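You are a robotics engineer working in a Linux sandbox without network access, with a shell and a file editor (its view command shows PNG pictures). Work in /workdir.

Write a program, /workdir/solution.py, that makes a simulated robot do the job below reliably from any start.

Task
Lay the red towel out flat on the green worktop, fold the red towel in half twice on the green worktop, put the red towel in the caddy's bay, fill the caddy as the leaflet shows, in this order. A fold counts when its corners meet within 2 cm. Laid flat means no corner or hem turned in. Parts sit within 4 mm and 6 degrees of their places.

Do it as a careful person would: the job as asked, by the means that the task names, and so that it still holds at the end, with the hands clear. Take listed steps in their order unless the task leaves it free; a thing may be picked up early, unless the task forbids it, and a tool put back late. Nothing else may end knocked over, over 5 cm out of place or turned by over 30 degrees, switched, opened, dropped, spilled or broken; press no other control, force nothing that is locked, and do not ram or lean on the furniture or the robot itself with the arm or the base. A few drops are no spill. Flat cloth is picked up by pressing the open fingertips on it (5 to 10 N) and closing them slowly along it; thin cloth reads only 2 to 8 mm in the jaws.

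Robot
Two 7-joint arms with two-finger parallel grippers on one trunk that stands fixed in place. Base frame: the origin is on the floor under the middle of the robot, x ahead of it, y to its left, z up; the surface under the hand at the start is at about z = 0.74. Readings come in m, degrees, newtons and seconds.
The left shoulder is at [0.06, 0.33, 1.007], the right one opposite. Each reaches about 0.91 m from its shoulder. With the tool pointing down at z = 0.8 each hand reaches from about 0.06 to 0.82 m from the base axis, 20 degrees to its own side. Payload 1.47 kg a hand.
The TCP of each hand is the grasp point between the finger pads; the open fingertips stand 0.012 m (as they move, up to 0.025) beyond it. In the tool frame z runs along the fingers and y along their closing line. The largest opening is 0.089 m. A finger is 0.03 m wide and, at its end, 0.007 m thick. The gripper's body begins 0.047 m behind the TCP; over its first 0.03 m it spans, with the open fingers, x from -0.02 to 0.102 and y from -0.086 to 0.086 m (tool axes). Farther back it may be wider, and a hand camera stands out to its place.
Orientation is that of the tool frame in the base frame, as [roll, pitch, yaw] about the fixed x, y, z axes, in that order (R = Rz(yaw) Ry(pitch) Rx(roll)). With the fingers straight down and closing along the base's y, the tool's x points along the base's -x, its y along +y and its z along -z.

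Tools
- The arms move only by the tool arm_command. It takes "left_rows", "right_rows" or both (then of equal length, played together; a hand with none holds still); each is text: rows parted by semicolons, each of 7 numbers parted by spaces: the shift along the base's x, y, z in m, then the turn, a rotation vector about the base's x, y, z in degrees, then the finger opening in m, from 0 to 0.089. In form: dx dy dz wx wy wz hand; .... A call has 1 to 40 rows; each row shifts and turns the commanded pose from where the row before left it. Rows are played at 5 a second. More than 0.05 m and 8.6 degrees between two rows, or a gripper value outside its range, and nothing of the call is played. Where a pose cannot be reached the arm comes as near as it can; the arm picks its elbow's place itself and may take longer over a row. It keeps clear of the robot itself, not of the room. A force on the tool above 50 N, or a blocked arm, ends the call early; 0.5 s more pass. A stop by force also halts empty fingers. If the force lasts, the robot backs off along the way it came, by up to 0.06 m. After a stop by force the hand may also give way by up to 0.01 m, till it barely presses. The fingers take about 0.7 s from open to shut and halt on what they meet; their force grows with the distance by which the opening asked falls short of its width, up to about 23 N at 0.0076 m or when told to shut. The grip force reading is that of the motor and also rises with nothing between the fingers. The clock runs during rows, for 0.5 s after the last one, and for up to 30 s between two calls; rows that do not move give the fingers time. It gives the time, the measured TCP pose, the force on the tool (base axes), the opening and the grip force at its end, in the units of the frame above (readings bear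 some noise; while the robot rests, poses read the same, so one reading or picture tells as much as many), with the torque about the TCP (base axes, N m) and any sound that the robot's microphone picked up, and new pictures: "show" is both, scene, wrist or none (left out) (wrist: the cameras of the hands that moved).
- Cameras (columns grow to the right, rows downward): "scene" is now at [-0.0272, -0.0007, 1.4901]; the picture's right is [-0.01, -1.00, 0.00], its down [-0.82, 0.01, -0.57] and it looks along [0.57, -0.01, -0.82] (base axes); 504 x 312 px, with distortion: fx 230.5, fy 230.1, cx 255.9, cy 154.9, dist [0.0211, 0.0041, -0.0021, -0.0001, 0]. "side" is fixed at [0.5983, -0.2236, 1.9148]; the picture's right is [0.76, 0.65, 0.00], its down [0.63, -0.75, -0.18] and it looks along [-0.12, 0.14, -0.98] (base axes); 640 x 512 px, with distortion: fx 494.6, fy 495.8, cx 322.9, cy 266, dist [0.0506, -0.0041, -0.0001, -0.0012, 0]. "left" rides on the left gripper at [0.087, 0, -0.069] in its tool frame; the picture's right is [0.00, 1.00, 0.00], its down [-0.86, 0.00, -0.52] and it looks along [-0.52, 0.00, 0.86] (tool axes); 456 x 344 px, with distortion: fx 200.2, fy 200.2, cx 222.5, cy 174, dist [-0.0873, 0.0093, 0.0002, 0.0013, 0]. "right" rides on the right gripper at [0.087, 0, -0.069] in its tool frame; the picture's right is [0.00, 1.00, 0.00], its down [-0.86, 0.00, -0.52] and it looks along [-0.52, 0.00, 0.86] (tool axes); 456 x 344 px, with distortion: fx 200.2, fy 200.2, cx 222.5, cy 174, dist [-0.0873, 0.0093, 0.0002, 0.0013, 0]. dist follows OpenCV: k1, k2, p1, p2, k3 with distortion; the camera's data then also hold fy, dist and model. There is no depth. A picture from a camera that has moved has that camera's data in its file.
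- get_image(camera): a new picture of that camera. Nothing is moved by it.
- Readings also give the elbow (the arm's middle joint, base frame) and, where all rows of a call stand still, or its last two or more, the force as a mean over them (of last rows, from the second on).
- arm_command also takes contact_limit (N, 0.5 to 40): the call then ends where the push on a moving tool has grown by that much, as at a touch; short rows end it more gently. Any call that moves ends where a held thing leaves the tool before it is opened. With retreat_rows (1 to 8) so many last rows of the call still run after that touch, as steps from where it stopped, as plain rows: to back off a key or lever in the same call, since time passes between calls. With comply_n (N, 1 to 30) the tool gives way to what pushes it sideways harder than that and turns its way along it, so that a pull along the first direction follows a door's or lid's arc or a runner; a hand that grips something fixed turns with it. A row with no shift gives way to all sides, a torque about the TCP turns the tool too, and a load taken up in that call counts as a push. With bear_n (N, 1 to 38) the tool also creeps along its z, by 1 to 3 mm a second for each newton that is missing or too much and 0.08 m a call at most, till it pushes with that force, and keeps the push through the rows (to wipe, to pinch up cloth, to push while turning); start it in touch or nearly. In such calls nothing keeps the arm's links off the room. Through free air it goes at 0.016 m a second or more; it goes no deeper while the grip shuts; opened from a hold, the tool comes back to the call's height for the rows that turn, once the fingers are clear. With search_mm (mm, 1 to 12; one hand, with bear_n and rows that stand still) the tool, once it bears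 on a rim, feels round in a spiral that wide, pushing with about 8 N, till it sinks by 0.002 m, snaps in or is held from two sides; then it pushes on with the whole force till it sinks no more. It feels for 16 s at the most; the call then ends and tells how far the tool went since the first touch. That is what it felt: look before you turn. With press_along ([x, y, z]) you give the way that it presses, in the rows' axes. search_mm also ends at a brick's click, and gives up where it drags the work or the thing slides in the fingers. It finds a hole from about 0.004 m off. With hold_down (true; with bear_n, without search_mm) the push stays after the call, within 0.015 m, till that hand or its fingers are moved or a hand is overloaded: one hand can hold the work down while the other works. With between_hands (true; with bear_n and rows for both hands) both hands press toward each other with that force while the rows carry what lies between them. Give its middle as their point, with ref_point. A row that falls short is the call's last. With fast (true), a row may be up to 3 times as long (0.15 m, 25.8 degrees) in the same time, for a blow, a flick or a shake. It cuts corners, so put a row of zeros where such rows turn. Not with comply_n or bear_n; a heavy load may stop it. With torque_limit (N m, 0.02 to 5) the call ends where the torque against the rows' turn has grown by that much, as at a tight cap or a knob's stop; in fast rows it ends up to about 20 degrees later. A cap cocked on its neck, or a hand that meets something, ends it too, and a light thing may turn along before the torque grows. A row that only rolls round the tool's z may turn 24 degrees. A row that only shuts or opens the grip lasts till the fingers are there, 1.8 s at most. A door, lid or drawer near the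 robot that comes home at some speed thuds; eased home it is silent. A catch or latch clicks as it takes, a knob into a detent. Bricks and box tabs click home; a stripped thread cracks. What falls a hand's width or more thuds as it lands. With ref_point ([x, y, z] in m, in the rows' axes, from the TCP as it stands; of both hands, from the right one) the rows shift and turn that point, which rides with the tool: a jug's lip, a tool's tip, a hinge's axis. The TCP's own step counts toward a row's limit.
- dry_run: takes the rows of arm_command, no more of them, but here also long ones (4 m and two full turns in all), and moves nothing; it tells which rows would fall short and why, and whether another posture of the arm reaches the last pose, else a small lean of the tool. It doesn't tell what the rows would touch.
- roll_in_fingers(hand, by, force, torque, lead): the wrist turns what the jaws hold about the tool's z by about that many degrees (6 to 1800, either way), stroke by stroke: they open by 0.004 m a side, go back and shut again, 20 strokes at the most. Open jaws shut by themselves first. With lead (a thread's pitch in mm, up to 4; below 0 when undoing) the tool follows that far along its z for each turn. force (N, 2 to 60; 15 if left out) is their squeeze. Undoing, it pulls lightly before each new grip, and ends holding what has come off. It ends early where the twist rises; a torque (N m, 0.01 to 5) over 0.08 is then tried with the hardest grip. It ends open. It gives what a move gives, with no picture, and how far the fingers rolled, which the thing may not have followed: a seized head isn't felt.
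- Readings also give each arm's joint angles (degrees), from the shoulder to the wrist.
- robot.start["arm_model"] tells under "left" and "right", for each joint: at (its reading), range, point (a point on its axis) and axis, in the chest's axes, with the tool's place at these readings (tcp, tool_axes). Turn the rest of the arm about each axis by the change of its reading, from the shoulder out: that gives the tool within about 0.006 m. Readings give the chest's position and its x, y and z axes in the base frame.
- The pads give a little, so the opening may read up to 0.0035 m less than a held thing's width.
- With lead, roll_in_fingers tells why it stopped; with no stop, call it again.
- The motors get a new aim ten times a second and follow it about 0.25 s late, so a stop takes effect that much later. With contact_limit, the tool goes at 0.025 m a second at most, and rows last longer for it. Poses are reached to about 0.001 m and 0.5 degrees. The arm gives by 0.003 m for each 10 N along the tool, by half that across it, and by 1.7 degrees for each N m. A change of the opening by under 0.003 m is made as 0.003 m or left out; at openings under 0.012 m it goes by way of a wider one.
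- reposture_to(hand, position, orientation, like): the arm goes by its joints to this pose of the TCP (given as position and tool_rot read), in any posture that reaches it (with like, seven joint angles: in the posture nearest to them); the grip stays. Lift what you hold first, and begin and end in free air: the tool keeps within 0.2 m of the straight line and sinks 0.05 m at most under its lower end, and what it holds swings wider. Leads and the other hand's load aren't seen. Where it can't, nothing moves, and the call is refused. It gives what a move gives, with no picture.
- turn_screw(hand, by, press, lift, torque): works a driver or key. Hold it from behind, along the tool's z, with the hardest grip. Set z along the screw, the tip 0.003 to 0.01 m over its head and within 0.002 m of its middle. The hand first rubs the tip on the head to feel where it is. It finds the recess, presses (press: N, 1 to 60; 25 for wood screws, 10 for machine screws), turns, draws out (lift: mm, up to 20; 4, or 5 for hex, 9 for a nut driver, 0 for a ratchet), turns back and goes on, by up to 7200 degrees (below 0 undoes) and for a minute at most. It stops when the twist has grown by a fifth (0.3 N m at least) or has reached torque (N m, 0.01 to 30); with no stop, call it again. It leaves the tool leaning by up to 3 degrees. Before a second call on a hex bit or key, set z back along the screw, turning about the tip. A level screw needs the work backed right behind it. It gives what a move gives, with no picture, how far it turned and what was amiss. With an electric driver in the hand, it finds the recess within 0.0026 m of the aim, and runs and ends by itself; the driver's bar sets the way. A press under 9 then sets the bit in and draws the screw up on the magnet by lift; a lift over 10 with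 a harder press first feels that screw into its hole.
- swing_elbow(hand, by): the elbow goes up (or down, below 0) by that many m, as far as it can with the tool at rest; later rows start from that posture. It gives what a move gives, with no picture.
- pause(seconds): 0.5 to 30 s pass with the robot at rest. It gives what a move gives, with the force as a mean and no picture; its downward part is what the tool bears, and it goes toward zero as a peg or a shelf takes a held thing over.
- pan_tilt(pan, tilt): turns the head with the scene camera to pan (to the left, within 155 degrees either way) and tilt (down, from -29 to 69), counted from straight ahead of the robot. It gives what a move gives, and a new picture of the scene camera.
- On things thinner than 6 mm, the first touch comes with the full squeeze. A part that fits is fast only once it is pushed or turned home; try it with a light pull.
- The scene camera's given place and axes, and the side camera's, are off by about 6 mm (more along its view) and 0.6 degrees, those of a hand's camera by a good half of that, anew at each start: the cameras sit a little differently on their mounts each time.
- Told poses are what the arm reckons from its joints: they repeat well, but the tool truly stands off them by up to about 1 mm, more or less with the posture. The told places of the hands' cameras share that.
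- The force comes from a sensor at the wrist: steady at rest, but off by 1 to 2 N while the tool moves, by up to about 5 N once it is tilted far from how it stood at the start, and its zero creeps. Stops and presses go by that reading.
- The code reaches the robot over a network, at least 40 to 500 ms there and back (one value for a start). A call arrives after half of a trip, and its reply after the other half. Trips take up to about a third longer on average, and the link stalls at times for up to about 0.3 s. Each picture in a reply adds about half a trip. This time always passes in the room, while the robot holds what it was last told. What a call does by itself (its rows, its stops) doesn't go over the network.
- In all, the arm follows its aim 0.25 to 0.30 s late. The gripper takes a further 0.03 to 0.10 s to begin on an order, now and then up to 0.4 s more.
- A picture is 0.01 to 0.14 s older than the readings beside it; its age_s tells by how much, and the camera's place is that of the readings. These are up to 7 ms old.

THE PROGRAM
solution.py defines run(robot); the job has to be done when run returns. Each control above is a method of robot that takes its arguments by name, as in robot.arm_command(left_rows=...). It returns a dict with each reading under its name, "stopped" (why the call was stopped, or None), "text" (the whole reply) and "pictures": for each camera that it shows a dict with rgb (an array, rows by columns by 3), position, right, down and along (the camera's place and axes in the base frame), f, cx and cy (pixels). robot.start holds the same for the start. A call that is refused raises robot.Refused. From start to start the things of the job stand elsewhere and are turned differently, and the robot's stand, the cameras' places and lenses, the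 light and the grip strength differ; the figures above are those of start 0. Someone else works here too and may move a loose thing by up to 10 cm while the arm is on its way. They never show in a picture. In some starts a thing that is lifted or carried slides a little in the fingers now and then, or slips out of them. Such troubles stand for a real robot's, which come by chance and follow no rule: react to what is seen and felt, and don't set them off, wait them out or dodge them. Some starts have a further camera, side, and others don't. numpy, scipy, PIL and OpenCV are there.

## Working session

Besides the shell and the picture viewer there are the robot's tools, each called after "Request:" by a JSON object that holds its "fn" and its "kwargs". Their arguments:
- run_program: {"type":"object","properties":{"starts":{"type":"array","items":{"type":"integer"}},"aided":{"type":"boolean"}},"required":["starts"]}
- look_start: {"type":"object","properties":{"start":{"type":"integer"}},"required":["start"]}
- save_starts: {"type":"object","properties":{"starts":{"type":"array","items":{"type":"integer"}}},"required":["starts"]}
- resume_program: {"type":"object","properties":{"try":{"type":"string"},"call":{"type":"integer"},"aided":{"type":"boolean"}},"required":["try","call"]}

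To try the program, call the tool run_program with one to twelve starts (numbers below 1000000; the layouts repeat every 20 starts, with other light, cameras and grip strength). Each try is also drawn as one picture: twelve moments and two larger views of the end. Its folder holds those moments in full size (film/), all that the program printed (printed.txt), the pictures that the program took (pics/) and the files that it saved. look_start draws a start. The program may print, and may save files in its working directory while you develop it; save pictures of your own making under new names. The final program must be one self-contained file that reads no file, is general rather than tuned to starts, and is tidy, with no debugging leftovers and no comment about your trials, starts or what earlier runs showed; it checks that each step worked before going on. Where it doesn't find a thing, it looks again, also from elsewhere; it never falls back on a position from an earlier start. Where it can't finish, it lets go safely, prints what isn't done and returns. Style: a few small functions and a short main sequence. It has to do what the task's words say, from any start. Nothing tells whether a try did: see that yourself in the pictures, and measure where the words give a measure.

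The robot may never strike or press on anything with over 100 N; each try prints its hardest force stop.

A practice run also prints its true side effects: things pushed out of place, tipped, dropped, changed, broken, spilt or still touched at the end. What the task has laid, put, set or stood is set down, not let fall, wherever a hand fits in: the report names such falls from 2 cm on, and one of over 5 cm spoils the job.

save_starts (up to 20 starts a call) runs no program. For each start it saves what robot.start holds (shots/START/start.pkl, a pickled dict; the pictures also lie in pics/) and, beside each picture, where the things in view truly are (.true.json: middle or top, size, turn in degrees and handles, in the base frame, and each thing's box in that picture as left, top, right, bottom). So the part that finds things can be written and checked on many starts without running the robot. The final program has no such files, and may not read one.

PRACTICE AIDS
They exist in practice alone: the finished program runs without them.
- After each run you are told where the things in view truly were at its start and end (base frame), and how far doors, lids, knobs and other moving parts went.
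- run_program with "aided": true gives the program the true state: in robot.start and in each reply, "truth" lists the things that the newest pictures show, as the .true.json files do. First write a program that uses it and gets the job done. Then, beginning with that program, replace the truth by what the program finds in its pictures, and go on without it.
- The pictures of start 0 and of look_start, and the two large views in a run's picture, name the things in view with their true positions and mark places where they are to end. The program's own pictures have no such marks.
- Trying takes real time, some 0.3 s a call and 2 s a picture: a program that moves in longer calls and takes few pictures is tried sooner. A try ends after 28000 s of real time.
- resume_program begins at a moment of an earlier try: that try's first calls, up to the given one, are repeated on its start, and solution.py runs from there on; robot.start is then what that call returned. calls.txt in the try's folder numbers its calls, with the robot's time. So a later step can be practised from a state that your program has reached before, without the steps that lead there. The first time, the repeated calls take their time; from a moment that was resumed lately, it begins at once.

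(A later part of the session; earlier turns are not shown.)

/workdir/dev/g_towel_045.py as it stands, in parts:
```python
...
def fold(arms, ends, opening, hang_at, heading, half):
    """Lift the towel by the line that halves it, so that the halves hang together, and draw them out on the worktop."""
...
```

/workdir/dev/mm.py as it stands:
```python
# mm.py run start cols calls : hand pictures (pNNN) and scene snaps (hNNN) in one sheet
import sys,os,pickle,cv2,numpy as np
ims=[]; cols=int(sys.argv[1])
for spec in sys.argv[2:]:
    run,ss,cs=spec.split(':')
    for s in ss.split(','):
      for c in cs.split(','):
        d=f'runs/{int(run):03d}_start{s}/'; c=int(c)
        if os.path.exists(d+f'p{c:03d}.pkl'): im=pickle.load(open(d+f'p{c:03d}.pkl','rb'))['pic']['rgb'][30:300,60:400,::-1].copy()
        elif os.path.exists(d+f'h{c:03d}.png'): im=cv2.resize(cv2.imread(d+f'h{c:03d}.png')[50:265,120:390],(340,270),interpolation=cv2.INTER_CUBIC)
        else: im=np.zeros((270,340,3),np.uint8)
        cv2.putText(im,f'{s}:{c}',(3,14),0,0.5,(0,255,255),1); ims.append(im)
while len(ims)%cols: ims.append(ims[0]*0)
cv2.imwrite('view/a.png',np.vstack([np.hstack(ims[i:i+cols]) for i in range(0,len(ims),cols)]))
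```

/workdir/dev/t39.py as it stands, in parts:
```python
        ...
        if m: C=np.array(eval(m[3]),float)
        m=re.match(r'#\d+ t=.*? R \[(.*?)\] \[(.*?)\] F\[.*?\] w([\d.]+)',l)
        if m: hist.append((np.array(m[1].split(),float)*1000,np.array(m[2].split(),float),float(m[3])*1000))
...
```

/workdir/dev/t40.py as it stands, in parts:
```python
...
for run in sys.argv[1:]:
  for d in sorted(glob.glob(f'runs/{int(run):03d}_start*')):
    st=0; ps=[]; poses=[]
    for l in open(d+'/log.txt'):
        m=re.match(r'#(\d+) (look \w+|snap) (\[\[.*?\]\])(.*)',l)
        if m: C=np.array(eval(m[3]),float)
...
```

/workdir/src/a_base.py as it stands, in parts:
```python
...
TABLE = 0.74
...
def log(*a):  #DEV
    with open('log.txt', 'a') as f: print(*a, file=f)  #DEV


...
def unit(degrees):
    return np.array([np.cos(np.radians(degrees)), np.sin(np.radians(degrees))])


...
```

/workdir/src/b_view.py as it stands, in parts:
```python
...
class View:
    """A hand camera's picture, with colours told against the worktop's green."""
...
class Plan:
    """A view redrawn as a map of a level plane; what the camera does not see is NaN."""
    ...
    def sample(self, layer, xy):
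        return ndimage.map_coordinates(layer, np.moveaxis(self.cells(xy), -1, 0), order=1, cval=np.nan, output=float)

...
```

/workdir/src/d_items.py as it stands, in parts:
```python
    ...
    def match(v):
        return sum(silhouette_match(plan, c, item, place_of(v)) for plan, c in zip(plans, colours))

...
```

```bash
cd /workdir; for s in 162 165 170 171; do echo $s; sed -n '/^stack/,$p' runs/064_start$s/log.txt | grep -v "swing\|drift" | cut -c1-150; done; python3 dev/mm.py 4 64:162:105,108,112 64:165:142,145,149 64:170:146,149,153 64:171:106,109,113
```

```text
162
stack [158.213 229.431]
#92 t=214.7 (4.3) R [0.458 0.155 0.83 ] [90  0  0] F[-0.5, -0.1, 0.3] w0.0753 j[ 24  45  37  84 -29  61 -23] 
#93 look right [[499, 163, 743], [497, 161, 741], [493, 173, 745], [487, 180, 741]] 0.26
#94 t=215.8 (1.1) R [0.457 0.154 0.771] [90  0  0] F[-0.2, -0.8, 0.4] w0.0753 j[ 25  50  34  86 -31  54 -22] 
#96 t=220.2 (3.2) R [0.497 0.16  0.768] [90  0  1] F[-1.7, 0.1, 18.8] w0.0066 j[ 37  51  16  77 -16  53 -33] 
pinched [0.0066]
#97 snap [[502, 167, 741], [500, 161, 741], [499, 178, 750], [498, 180, 745]] shut
#98 t=221.5 (1.3) R [0.494 0.154 0.782] [90  0  0] F[-0.3, -0.4, -0.1] w0.0062 j[ 36  49  17  78 -15  55 -34] 
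#99 t=223.5 (2.0) R [0.498 0.16  0.869] [90  0  0] F[-0.7, -0.1, -0.1] w0.0062 j[ 36  44  18  72 -14  66 -35] 
#100 look right [[502, 167, 840], [508, 152, 832], [500, 178, 851], [499, 180, 845]] 0.15
left behind 0.02
#101 snap [[502, 167, 840], [508, 152, 832], [500, 178, 851], [499, 180, 845]] raised
#102 t=228.9 (5.4) R [ 0.411 -0.253  1.027] [ 4 30  2] F[-0.4, -0.3, -0.2] w0.0055 j[  2 -48  12 156   6  41   5] 
#103 snap [[429, -256, 1002], [423, -263, 987], [433, -253, 1019], [438, -252, 1016]] hanging
#104 t=234.4 (5.5) R [ 0.595 -0.262  0.78 ] [3 8 0] F[-1.0, -1.2, 1.9] w0.0055 j[-15  27  22 120 -21  29  20] 
#105 snap [[603, -265, 750], [594, -277, 747], [613, -262, 764], [616, -261, 759]] in bay
#106 look right [[603, -265, 750], [594, -277, 747], [613, -262, 764], [616, -261, 759]] 0.21
#107 t=238.1 (3.7) R [ 0.592 -0.219  0.777] [3 8 0] F[-0.5, -0.9, 0.3] w0.0877 j[ -9  28  22 118 -23  29  26] 
#108 snap [[625, -239, 747], [610, -248, 747], [635, -245, 748], [636, -235, 747]] opened
#109 look right [[625, -239, 747], [610, -248, 747], [635, -245, 748], [636, -235, 747]] 0.25
#110 t=239.3 (1.2) R [ 0.591 -0.218  0.838] [3 8 0] F[-0.8, -0.4, -0.1] w0.0877 j[-12  20  25 118 -17  37  21] 
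#111 t=241.8 (2.5) R [ 0.445 -0.228  0.984] [ 0 20  0] F[-0.5, -0.4, 0.1] w0.0877 j[-10 -31  26 147  13  43   6] 
#112 look right [[624, -240, 747], [610, -248, 747], [635, -245, 748], [636, -235, 747]] 0.25
bay 6130 0
stowed
165
stack [154.306 224.154]
#130 t=339.6 (5.2) R [0.465 0.069 0.83 ] [88  0  0] F[0.2, 0.4, 0.1] w0.0759 j[ 22  30  25 103 -16  50 -33] 
#131 look right [[503, 91, 743], [499, 89, 741], [504, 84, 746], [499, 90, 744]] 0.26
#132 t=341.3 (1.7) R [0.465 0.07  0.772] [89  0  0] F[0.2, 0.4, 0.5] w0.0759 j[ 24  36  23 104 -20  44 -31] 
#133 t=344.8 (3.5) R [0.504 0.076 0.768] [89  0  1] F[-4.4, 0.3, 20.0] w0.0111 j[ 24  42  22  95 -20  46 -34] 
pinched [0.0111]
#134 snap [[508, 93, 743], [507, 84, 740], [509, 90, 744], [508, 93, 749]] shut
#135 t=346.8 (2.0) R [0.503 0.069 0.785] [89  0  0] F[0.4, 0.1, -0.1] w0.0111 j[ 23  40  22  95 -19  49 -35] 
#136 t=349.0 (2.2) R [0.504 0.075 0.868] [89  0  1] F[0.5, -0.1, -0.3] w0.0111 j[ 22  32  25  93 -15  58 -37] 
#137 look right [[507, 93, 842], [506, 84, 839], [509, 90, 844], [508, 93, 848]] 0.15
left behind 0.09
#138 snap [[507, 93, 842], [506, 84, 838], [509, 90, 844], [508, 93, 848]] raised
#139 t=355.3 (6.3) R [ 0.414 -0.312  1.027] [-1 30 -1] F[0.4, 0.6, -0.4] w0.0105 j[-14 -50  16 157  17  43  -8] 
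#140 snap [[443, -314, 1011], [436, -314, 1004], [437, -316, 1013], [439, -315, 1017]] hanging
#141 t=361.4 (6.1) R [ 0.598 -0.333  0.781] [-1  8  0] F[-0.5, 0.0, 3.5] w0.0105 j[-25  27  25 119 -22  30  16] 
#142 snap [[619, -337, 755], [609, -335, 750], [614, -338, 759], [618, -337, 761]] in bay
#143 look right [[619, -337, 755], [609, -335, 750], [614, -338, 759], [618, -337, 761]] 0.21
#144 t=365.9 (4.5) R [ 0.6   -0.289  0.772] [-1  8  0] F[-0.1, -0.2, 0.8] w0.0883 j[-19  29  23 119 -24  29  22] 
#145 snap [[643, -288, 747], [605, -253, 752], [641, -301, 747], [643, -290, 748]] opened
#146 look right [[643, -288, 747], [605, -253, 752], [641, -301, 747], [643, -290, 748]] 0.24
#147 t=368.2 (2.3) R [ 0.6   -0.29   0.832] [-1  8  0] F[0.4, -0.1, 0.1] w0.0883 j[-22  21  28 118 -17  36  18] 
#148 t=370.9 (2.7) R [ 0.45  -0.293  0.985] [ 0 20  0] F[0.3, 0.3, 0.1] w0.0883 j[-20 -33  25 148  18  43  -8] 
#149 look right [[643, -289, 747], [605, -255, 758], [640, -302, 747], [642, -291, 747]] 0.24
bay 5893 0
stowed
170
stack [153.329 224.001]
#134 t=316.1 (4.5) R [0.462 0.077 0.83 ] [86  0  0] F[0.1, 0.6, 0.0] w0.0747 j[ 19  32  31 101 -20  52 -28] 
#135 look right [[506, 88, 746], [499, 96, 744], [500, 96, 741], [496, 99, 741]] 0.26
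#136 t=317.4 (1.3) R [0.461 0.076 0.771] [86  0  0] F[0.0, 0.4, -0.1] w0.0747 j[ 21  38  28 103 -24  44 -26] 
#137 t=320.5 (3.1) R [0.5   0.081 0.769] [86  1  1] F[-4.8, 0.1, 17.0] w0.0092 j[ 21  42  27  95 -24  47 -29] 
pinched [0.0092]
#138 snap [[505, 97, 740], [504, 98, 742], [504, 98, 741], [503, 96, 741]] shut
#139 t=322.6 (2.1) R [0.499 0.076 0.787] [86  0  0] F[-0.1, 0.2, -0.3] w0.0089 j[ 20  40  27  96 -23  49 -30] 
#140 t=324.6 (2.0) R [0.499 0.08  0.869] [86  0  1] F[0.1, 0.3, -0.3] w0.0089 j[ 19  33  30  92 -19  58 -32] 
#141 look right [[504, 96, 840], [503, 97, 842], [502, 97, 840], [501, 96, 841]] 0.15
left behind 0.07
#142 snap [[504, 96, 840], [503, 97, 842], [502, 97, 840], [501, 96, 841]] raised
#143 t=330.1 (5.5) R [ 0.397 -0.302  1.027] [-4 30 -2] F[-0.2, -0.7, -1.1] w0.0078 j[-17 -56  22 158  22  46  -8] 
#144 snap [[424, -307, 1010], [424, -306, 1011], [427, -305, 1010], [426, -304, 1010]] hanging
#145 t=335.6 (5.5) R [ 0.581 -0.335  0.779] [-3  8  0] F[-0.7, 0.0, 0.8] w0.0078 j[-39  29  38 123 -34  30  27] 
#146 snap [[599, -338, 753], [600, -337, 754], [602, -337, 752], [602, -336, 752]] in bay
#147 look right [[599, -338, 753], [600, -337, 755], [602, -337, 753], [602, -336, 753]] 0.22
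#148 t=339.2 (3.6) R [ 0.585 -0.29   0.767] [-3  8  0] F[-0.2, 0.0, 0.3] w0.0877 j[-31  31  36 121 -37  30  34] 
#149 snap [[600, -335, 747], [605, -331, 750], [607, -330, 747], [601, -323, 747]] opened
#150 look right [[600, -335, 747], [604, -332, 750], [606, -330, 747], [601, -323, 747]] 0.23
#151 t=340.6 (1.4) R [ 0.584 -0.291  0.827] [-3  8  0] F[-0.2, -0.1, 0.0] w0.0877 j[-37  23  42 121 -28  36  27] 
#152 t=342.9 (2.3) R [ 0.433 -0.289  0.986] [ 0 20  0] F[-0.2, -0.4, -0.4] w0.0877 j[-30 -41  34 150  30  48 -16] 
#153 look right [[605, -342, 751], [607, -339, 751], [607, -333, 747], [601, -323, 747]] 0.24
bay 5670 0
stowed
171
stack [155.92 225.09]
#92 t=231.8 (5.9) R [0.376 0.193 0.831] [88  0  0] F[0.0, -0.2, -0.2] w0.076 j[ 23  47  48  88 -38  63  -7] 
#93 look right [[414, 215, 743], [408, 213, 741], [420, 199, 742], [411, 213, 744]] 0.26
#95 t=235.4 (1.4) R [0.375 0.192 0.77 ] [88  0  0] F[0.2, -0.3, -0.1] w0.076 j[ 41  43  22  92 -19  48 -18] 
#96 t=239.6 (4.2) R [0.412 0.198 0.769] [88  0  1] F[-4.9, -1.0, 18.1] w0.0104 j[ 40  47  21  85 -19  50 -21] 
pinched [0.0104]
#97 snap [[416, 215, 741], [416, 210, 741], [418, 213, 740], [417, 214, 743]] shut
#98 t=241.7 (2.1) R [0.412 0.191 0.784] [88  0  0] F[0.0, -0.6, -0.8] w0.0097 j[ 40  45  21  86 -19  53 -21] 
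#99 t=244.2 (2.5) R [0.413 0.197 0.87 ] [88  0  1] F[0.1, -0.6, -0.2] w0.0097 j[ 39  39  24  81 -16  62 -23] 
#100 look right [[416, 215, 841], [414, 209, 841], [418, 212, 841], [417, 214, 843]] 0.15
left behind 0.08
#101 snap [[416, 215, 841], [414, 209, 841], [418, 212, 841], [417, 214, 843]] raised
#102 t=251.0 (6.8) R [ 0.299 -0.193  1.027] [-5 24 -2] F[-0.3, -0.3, -0.8] w0.0071 j[ 13 -64  22 157   8  64  29] 
#103 snap [[327, -196, 1007], [323, -195, 1005], [323, -197, 1006], [324, -197, 1009]] hanging
#105 t=258.9 (5.7) R [ 0.481 -0.23   0.779] [-5  8 -1] F[-0.5, -0.1, 1.7] w0.0071 j[  5  10   8 143 -12  19  28] 
#106 snap [[503, -234, 753], [498, -233, 752], [498, -235, 754], [500, -235, 756]] in bay
#107 look right [[503, -234, 753], [498, -233, 752], [498, -235, 754], [500, -235, 756]] 0.21
#108 t=264.0 (5.1) R [ 0.486 -0.187  0.767] [-5  8 -1] F[0.2, -0.5, 0.2] w0.0876 j[ 11  15   7 139 -16  19  37] 
#109 snap [[531, -198, 749], [521, -194, 747], [526, -217, 747], [529, -200, 750]] opened
#110 look right [[531, -198, 749], [521, -194, 747], [526, -217, 747], [529, -200, 750]] 0.25
#111 t=266.6 (2.6) R [ 0.486 -0.187  0.827] [-5  8 -1] F[0.1, -0.3, -0.2] w0.0876 j[ 10   5  10 139  -9  29  32] 
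#112 t=269.3 (2.7) R [ 0.336 -0.183  0.986] [ 0 20  0] F[0.2, -0.4, -0.2] w0.0876 j[ 18 -49  15 158   2  53  29] 
#113 look right [[531, -199, 748], [520, -194, 747], [526, -218, 747], [529, -201, 749]] 0.25
bay 6304 0
stowed
```

View /workdir/view/a.png

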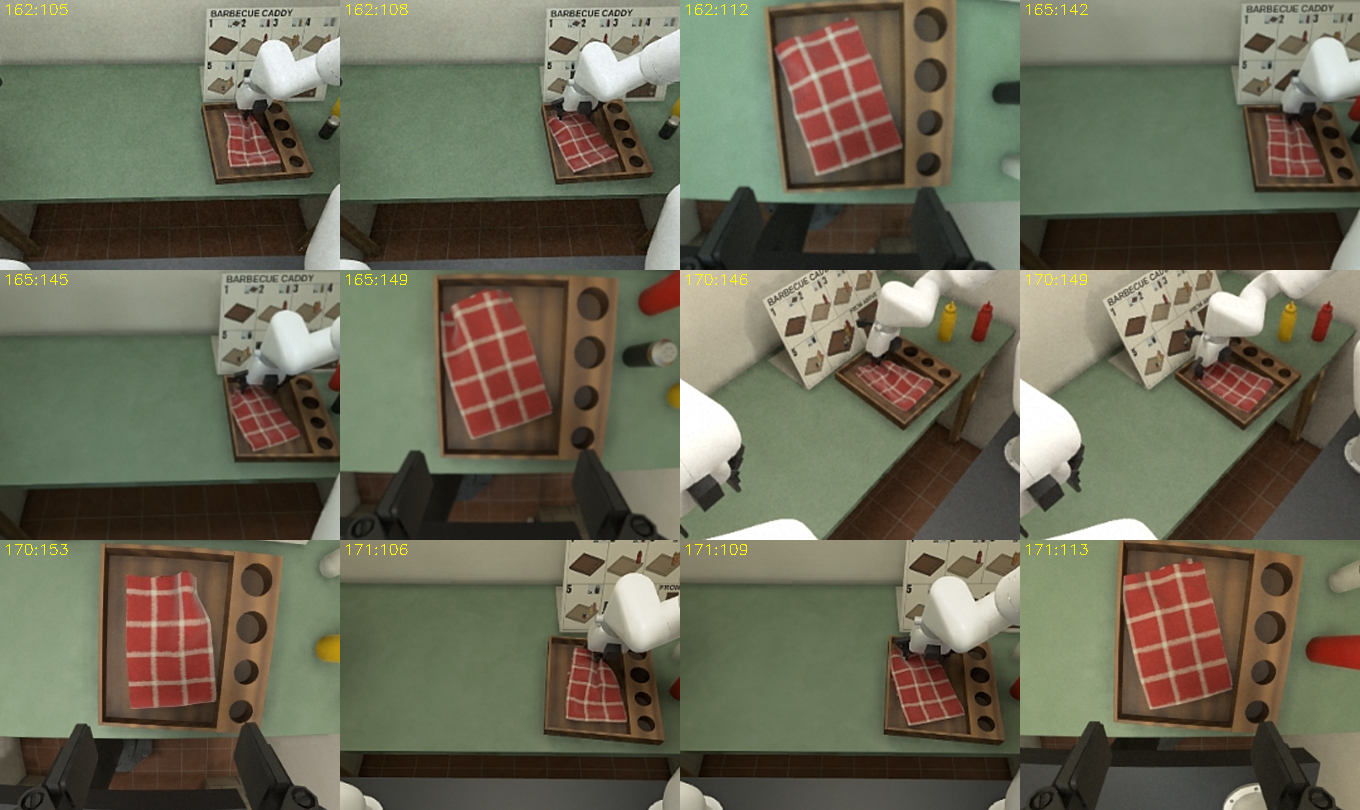

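```bash
cd /workdir; cat > dev/t41.py <<'P'
# t41.py runs : layer offsets through the second fold. order: left near-half, left far-half, right far-half, right near-half
import sys,re,glob,numpy as np,itertools
f=lambda v:','.join(str(int(round(x))) for x in v)
mx=lambda C:max(np.linalg.norm(a-b) for a,b in itertools.combinations(C,2))
for run in sys.argv[1:]:
  for d in sorted(glob.glob(f'runs/{int(run):03d}_start*')):
    order=None; out=[]; P=None; stage=0
    for l in open(d+'/log.txt'):
        m=re.match(r'#(\d+) (look \w+|snap) (\[\[.*?\]\])(.*)',l)
        if m: C=np.array(eval(m[3]),float); C=C[order] if order else C
        r=re.match(r'#\d+ t=.*? R \[(.*?)\] \[(.*?)\] F\[.*?\] w([\d.]+)',l)
        if r: P=np.array(r[1].split(),float)*1000
        if l.startswith('aim') and not order:
            left=np.argsort(-C[:,1]); L=sorted(left[:2],key=lambda i:C[i,0]); R=sorted(left[2:],key=lambda i:C[i,0]); order=[L[0],L[1],R[1],R[0]]; C=C[order]
            out.append(f'c{L[0]} sh {f([C[1,1]-C[0,1],C[2,1]-C[3,1]]):6}')
        if m and 'doubled' in m[4]: out.append(f'F1 {f((C[0]-C[1])[:2]):6}|{f((C[3]-C[2])[:2]):6}'); stage=1
        elif stage==1 and m and 'look right' in l: out.append(f'taken {f(C[2]-P):12} {f(C[3]-P):12} L {f((C[0]-C[1])[:2]):6}'); stage=2
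        elif stage==2 and l.startswith('corner'): out.append(f'> {f((C[0]-C[1])[:2]):6}'); stage=3
        elif stage==3 and l.startswith('stack'): out.append('| stack '+' '.join(f'{f((C[i]-C[0])[:2]):7}' for i in (1,2,3))+f' {mx(C):.0f}'); stage=4
    print(d[5:].replace('_start',' '),*out)
P
python3 dev/t41.py 54 55 64
```

```text
054 116 c1 sh -13,-6 F1 -35,-18|-5,-3  taken 19,65,-103   19,62,-100   L -34,-18 > -35,-15 | stack 35,17   30,18   37,11   39
054 117 c1 sh 21,21  F1 -13,3 |-5,-2  taken 22,77,-101   23,72,-99    L -13,3  > -13,4  | stack 15,-3   2,4     10,-5   17
054 118 c1 sh -14,-14 F1 0,4   |-3,-4  taken 28,76,-102   28,73,-102   L -1,4   > -1,5   | stack -1,-1   -3,-4   -1,-7   26
054 119 c3 sh -20,-21 F1 -6,3  |0,1    taken 25,68,-104   19,65,-104   L -5,3   > -5,3   | stack 6,-3    -1,1    6,-8    16
054 121 c1 sh 1,6    F1 -9,8  |33,6   taken 27,64,-93    36,64,-128   L -9,8   > -8,8   | stack 8,-8    -30,5   10,0    43
054 122 c1 sh -9,-9  F1 0,-2  |-6,-3  taken 20,68,-103   13,68,-103   L 0,-2   > 0,-3   | stack 1,3     -14,12  -9,4    20
054 123 c1 sh -35,-35 F1 -3,-2 |3,-4   taken 19,67,-101   7,65,-103    L -2,-2  > -3,-1  | stack 3,1     -5,6    5,-8    19
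054 124 c1 sh 3,1    F1 2,-5  |-8,-6  taken 28,69,-104   27,67,-100   L 1,-5   > 2,-4   | stack -1,5    -9,13   -8,9    16
054 125 c1 sh -1,-1  F1 -5,1  |-2,-2  taken 23,70,-104   22,68,-105   L -5,1   > -4,1   | stack 4,-1    -12,12  -8,9    21
054 126 c3 sh -14,-12 F1 -1,-1 |-4,-1  taken 25,67,-101   14,64,-102   L -1,0   > -1,0   | stack 1,1     -3,4    11,-13  22
054 127 c1 sh 0,-4   F1 -10,-1|-5,0   taken 23,69,-102   12,68,-103   L -10,-1 > -10,0  | stack 10,1    3,-2    9,-8    12
054 128 c3 sh -4,-12 F1 -7,2  |-3,3   taken 28,68,-102   25,72,-103   L -6,2   > -6,2   | stack 6,-2    -1,8    6,-11   23
055 129 c3 sh 11,13  F1 -5,-1 |-3,0   taken 11,-16,-54   -3,-18,-56   L -4,0   > -4,-1  | stack 3,1     -9,13   0,3     17
055 130 c3 sh -33,-34 F1 -4,-2 |-3,-1  taken 11,-14,-54   4,-17,-56    L -3,-2  > -3,-1  | stack 4,1     0,1     9,-9    14
055 131 c1 sh 2,-1   F1 -4,-3 |-4,-6  taken 4,-14,-55    3,-20,-51    L -4,-2  > -4,-2  | stack 5,2     -4,2    -2,-2   9
055 132 c3 sh -10,-5 F1 0,-4  |-15,-6 taken 15,0,-46     5,-33,-43    L 1,-3   > 1,-3   | stack -2,3    -8,-8   -10,23  31
055 133 c3 sh 6,2    F1 -5,-1 |-2,0   taken 13,-15,-53   5,-16,-56    L -4,-1  > -4,0   | stack 4,1     4,0     16,-22  27
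055 134 c1 sh -12,-16 F1 -7,-4 |-8,-4  taken 10,-18,-52   9,-19,-54    L -7,-4  > -7,-4  | stack 7,4     3,2     11,-3   12
055 135 c1 sh -2,-7  F1 -4,-4 |-5,-1  taken 5,-11,-53    -7,-17,-51   L -4,-4  > -5,-4  | stack 5,4     -2,2    4,-6    11
055 136 c1 sh -10,-7 F1 -4,-1 |-3,-2  taken 9,-13,-51    4,-16,-52    L -4,0   > -4,0   | stack 4,2     -8,4    0,-3    13
055 137 c1 sh -12,-11 F1 -10,-1|-6,-4  taken 2,-17,-54    2,-28,-46    L -11,-2 > -11,-1 | stack 11,1    3,-1    7,-5    11
055 138 c3 sh 25,20  F1 -8,-2 |-5,-1  taken 12,-9,-55    12,-13,-54   L -7,-2  > -7,-2  | stack 8,1     2,2     7,-8    18
055 141 c1 sh 7,8    F1 -7,0  |-2,-1  taken 8,-13,-49    7,-17,-53    L -6,0   > -6,0   | stack 6,-1    -3,5    1,8     11
055 142 c1 sh -10,-7 F1 -1,-1 |-5,-5  taken 11,-13,-53   7,-17,-55    L -2,-1  > -1,-1  | stack 2,1     -3,1    3,-4    8
064 161 c1 sh 18,19  F1 -5,-1 |2,-4  
064 162 c1 sh -15,-15 F1 -1,-3 |-4,-4  taken 12,-18,-48   11,-19,-51   L -2,-2  > -2,-3  | stack 2,2     -10,19  -4,12   21
064 163 c1 sh 4,4    F1 -3,2  |8,0    taken 15,21,-52    9,-26,-49    L -3,1   > -3,1   | stack 3,-1    -55,8   91,24   147
064 164 c1 sh 7,5   
064 165 c1 sh -6,-7  F1 -4,-2 |-5,-3  taken 12,-13,-51   11,-18,-51   L -3,-2  > -4,-2  | stack 4,2     0,1     5,-5    9
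064 166 c3 sh -9,-5  F1 -2,-2 |-3,-1  taken 13,-9,-53    10,-14,-54   L -2,-1  > -2,-2  | stack 3,2     -2,1    5,-8    13
064 167 c1 sh -7,-1  F1 -5,1  |-6,-2  taken 14,-15,-49   6,-16,-52    L -4,1   > -4,1   | stack 4,-1    -9,1    -4,-3   13
064 168 c3 sh -2,-2  F1 -6,0  |-2,1   taken 13,-14,-51   11,-15,-53   L -5,0   > -6,0   | stack 6,0     2,0     10,-13  17
064 169 c3 sh 10,11  F1 -5,-1 |-5,0   taken 13,-8,-55    12,-10,-54   L -5,-1  > -4,0   | stack 5,0     -4,-1   4,-13   15
064 170 c3 sh -13,-12 F1 -4,3  |-3,-1  taken 13,-15,-51   5,-20,-53    L -4,2   > -4,3   | stack 4,-3    3,-3    10,-11  16
064 171 c1 sh -25,-24 F1 -5,-3 |-5,-4  taken 6,-11,-57    5,-17,-55    L -5,-3  > -5,-2  | stack 6,2     3,0     12,-14  18
064 172 c3 sh 0,4    F1 -4,0  |-3,-2  taken 8,-15,-53    3,-19,-54    L -3,0   > -3,1   | stack 3,0     -5,1    -2,-2   8
```

```bash
cd /workdir; cat dev/load.py | head -30; cat > dev/t42.py <<'P'
# t42.py runs : how far the cloth beside each finger travelled in the first pinch
import sys,re,glob,pickle,numpy as np
exec(''.join(l for f in ('a_base','b_view') for l in open(f'src/{f}.py') if '#DEV' not in l))
rows=[]
for run in sys.argv[1:]:
  for d in sorted(glob.glob(f'runs/{int(run):03d}_start*')):
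    L=open(d+'/log.txt').read().split('\n'); 
    i=next((k for k,l in enumerate(L) if l.startswith('aim')),None)
    if i is None: continue
    pre=[int(l.split()[0][1:]) for l in L[:i] if ' look ' in l][-2:]; post=[int(l.split()[0][1:]) for l in L[i:] if ' look ' in l][:2]
    for a,b in zip(pre,post):
        A,B=(pickle.load(open(f'{d}/p{n:03d}.pkl','rb')) for n in (a,b))
        va,vb=(View(X['pic'],X['shift'],X['width']) for X in (A,B)); p=B['at']; xy=p[:2]
        pa,pb=(Plan(v,xy-0.14,xy+0.14,TABLE+0.002) for v in (va,vb)); n=unit(p[3]+90); n=n*np.sign(n[0]); out=[]
        for side in (-1,1):
            pts=xy+np.arange(0.025,0.075,0.001)[:,None,None]*side*n+np.arange(-0.012,0.008,0.001)[None,:,None]*unit(p[3])
            rb=pb.sample(pb.red,pts); best=[]
            for s in np.arange(0.002,0.04,0.0005):
                for t in np.arange(-0.006,0.0061,0.002):
                    ra=pa.sample(pa.red,pts+side*s*n+t*unit(p[3])); k=np.isfinite(ra+rb)
                    if k.sum()>100: best.append((np.corrcoef(ra[k],rb[k])[0,1],s))
            c,s=max(best) if best else (0,0); out+= [s*1000,c]
        rows.append((B['width']*1e4,*out)); 
        if B['width']>0.0042 or abs(out[0]-out[2])>6 or len(sys.argv)==2: print(d[5:],B['hand'],round(B['width']*1e4),np.round(out,2))
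R=np.array(rows); print(len(R),R.mean(0).round(2),R.std(0).round(2))
P
python3 dev/t42.py 64; python3 dev/t42.py 53 54 55 56
```

```text
import glob,sys
for f in sorted(glob.glob('src/[a-y]_*.py')): exec(compile(open(f).read(),f,'exec'))
def log(*a): pass
def ld(run,s,c,shift=None):
    d=pickle.load(open(f'runs/{run:03d}_start{s}/p{c:03d}.pkl','rb'))
    v=View(d['pic'],d['shift'] if shift is None else shift,d['width']); v.d=d; return v
def calls(run,s): return [int(f[-7:-4]) for f in sorted(glob.glob(f'runs/{run:03d}_start{s}/p[0-9]*.pkl'))]
def tile(ims,cols,out='a'):
    H=max(i.shape[0] for i in ims);W=max(i.shape[1] for i in ims)
    ims=[cv2.copyMakeBorder(i,0,H-i.shape[0],0,W-i.shape[1],0) for i in ims]
    while len(ims)%cols: ims.append(ims[0]*0)
    cv2.imwrite('view/'+out+'.png',np.vstack([np.hstack(ims[i:i+cols]) for i in range(0,len(ims),cols)]))
S19=(2,3,5,6,9,11,12,13,14,15,17,18)
064_start161 left 29 [14.    0.91 13.    0.95]
064_start161 right 29 [18.5   0.94 14.5   0.92]
064_start162 left 23 [18.5   0.99 13.5   0.97]
064_start162 right 23 [18.    0.98 15.5   0.96]
064_start163 left 25 [18.    0.98 16.    0.98]
064_start163 right 58 [20.5   0.97 17.    0.98]
064_start164 left 80 [24.    0.95 13.    0.97]
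064_start164 right 29 [18.    0.98 16.5   0.98]
064_start165 left 27 [17.5   0.97 14.5   0.97]
064_start165 right 27 [17.5   0.97 16.    0.97]
064_start166 left 24 [24.    0.97 21.5   0.95]
064_start166 right 24 [20.5   0.97 16.5   0.98]
064_start167 left 25 [17.5   0.95 14.    0.9 ]
064_start167 right 25 [17.5   0.93 16.    0.98]
064_start168 left 24 [19.5   0.95 14.5   0.98]
064_start168 right 24 [19.5   0.99 15.    0.99]
064_start169 left 23 [18.5   0.98 15.5   0.96]
064_start169 right 23 [24.5   0.98 20.    0.99]
064_start170 left 22 [24.5   0.94 18.    0.93]
064_start170 right 37 [19.    0.98 15.    0.99]
064_start171 left 24 [18.5   0.98 14.5   0.98]
064_start171 right 24 [16.5   0.95 17.    0.98]
064_start172 left 24 [19.    0.98 14.5   0.97]
064_start172 right 29 [17.5   0.98 17.    0.98]
24 [29.25 19.21  0.97 15.77  0.97] [12.79  2.59  0.02  1.98  0.02]
053_start102 left 23 [25.5   0.96 17.    0.96]
053_start108 left 28 [24.    0.93 16.5   0.98]
053_start111 right 72 [21.5   0.98 14.5   0.98]
054_start116 left 24 [28.    0.98 21.5   0.78]
054_start119 right 24 [19.    0.97 34.    0.79]
054_start121 right 76 [15.    0.91 18.5   0.91]
055_start132 right 28 [28.5   0.96 22.    0.96]
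055_start136 left 25 [18.5   1.   12.5   0.95]
055_start137 left 67 [19.    0.88 11.5   0.95]
056_start143 left 28 [20.    0.96 27.    0.88]
056_start144 left 23 [20.5   0.9  28.5   0.94]
056_start146 left 30 [19.    0.99 13.    0.96]
056_start154 left 25 [17.5   0.98 10.    0.9 ]
96 [27.05 19.11  0.96 16.67  0.96] [8.37 2.69 0.03 3.61 0.04]
```

```bash
cd /workdir; python3 dev/t41.py 56 | cut -c1-150; grep -h "^landing" runs/05[456]_start*/log.txt runs/064*/log.txt | awk '{print}' | head -0; for d in runs/054_* runs/055_* runs/056_* runs/064_*; do echo -n "${d:5:3}:${d##*start} "; grep -h "^landing" $d/log.txt | sed 's/landing//' | tr -d '\n'; echo; done | column -c 200 | cut -c1-200
```

```text
056 143 c1 sh 5,3    F1 4,-6  |-5,-8  taken 10,-10,-53   -3,-20,-53   L 4,-5   > 3,-6   | stack -3,6    -4,4    3,1     8
056 144 c1 sh 4,5    F1 8,-8  |-7,-9  taken 5,-16,-56    2,-27,-48    L 9,-8   > 9,-8   | stack -9,8    3,2     12,-6   25
056 145 c1 sh -9,-9  F1 -5,-1 |-4,-2  taken 9,-22,-50    -26,14,-53   L -5,-2  > -5,-2  | stack 5,1     6,2     6,9     12
056 146 c3 sh -14,-11 F1 -4,-1 |-4,-1  taken 11,-17,-53   8,-20,-55    L -4,0   > -4,0   | stack 4,1     5,1     16,-9   19
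056 147 c1 sh 1,-4   F1 -5,-4 |-6,-2  taken 10,-14,-51   5,-15,-53    L -5,-4  > -5,-3  | stack 5,4     0,1     6,-3    7
056 148 c3 sh 9,8    F1 -5,0  |-2,2   taken 10,-16,-53   8,-12,-56    L -5,0   > -6,0   | stack 6,0     6,0     12,-9   15
056 149 c3 sh -3,-3  F1 -7,1  |-4,1   taken 19,-12,-51   -1,-13,-57   L -6,1   > -6,1   | stack 6,-1    6,0     11,-3   12
056 150 c3 sh -7,-12 F1 -3,1  |-3,-2  taken 33,25,-59    6,-23,-53    L -3,1   > -3,1   | stack 2,-1    -18,-1  7,6     26
056 152 c3 sh -3,0   F1 -6,1  |-3,0   taken 15,-15,-50   6,-17,-54    L -5,1   > -5,1   | stack 4,-1    12,-9   17,-12  21
056 153 c3 sh 5,-1   F1 -5,-1 |-1,0   taken 15,-16,-50   5,-17,-56    L -5,-1  > -5,-1  | stack 5,1     12,-6   18,-13  22
056 154 c1 sh -8,-3  F1 -4,-4 |-10,-6 taken 14,-15,-55   12,-22,-53   L -4,-5  > -5,-5  | stack 5,4     6,0     13,-8   16
056 156 c1 sh -13,-7 F1 -3,1  |-5,-1  taken 7,-17,-52    6,-19,-54    L -2,2   > -3,2   | stack 3,1     -1,0    7,-8    12bash: column: command not found
```

```bash
cd /workdir; cat > dev/t43.py <<'P'
# t43.py cols run:starts ... : the picture after the take
import sys,re,subprocess
specs=[]
for spec in sys.argv[2:]:
    run,ss=spec.split(':')
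    for s in ss.split(','):
        t=open(f'runs/{int(run):03d}_start{s}/log.txt').read().split('doubled')[1]
        specs.append(f"{run}:{s}:{re.search(r'#(\d+) look right',t)[1]}")
subprocess.run(['python3','dev/mm.py',sys.argv[1],*specs])
P
python3 dev/t43.py 4 56:145,150 55:132 64:163 64:162,165,166,167,168,169,170,171
```

```text
(no output)
```

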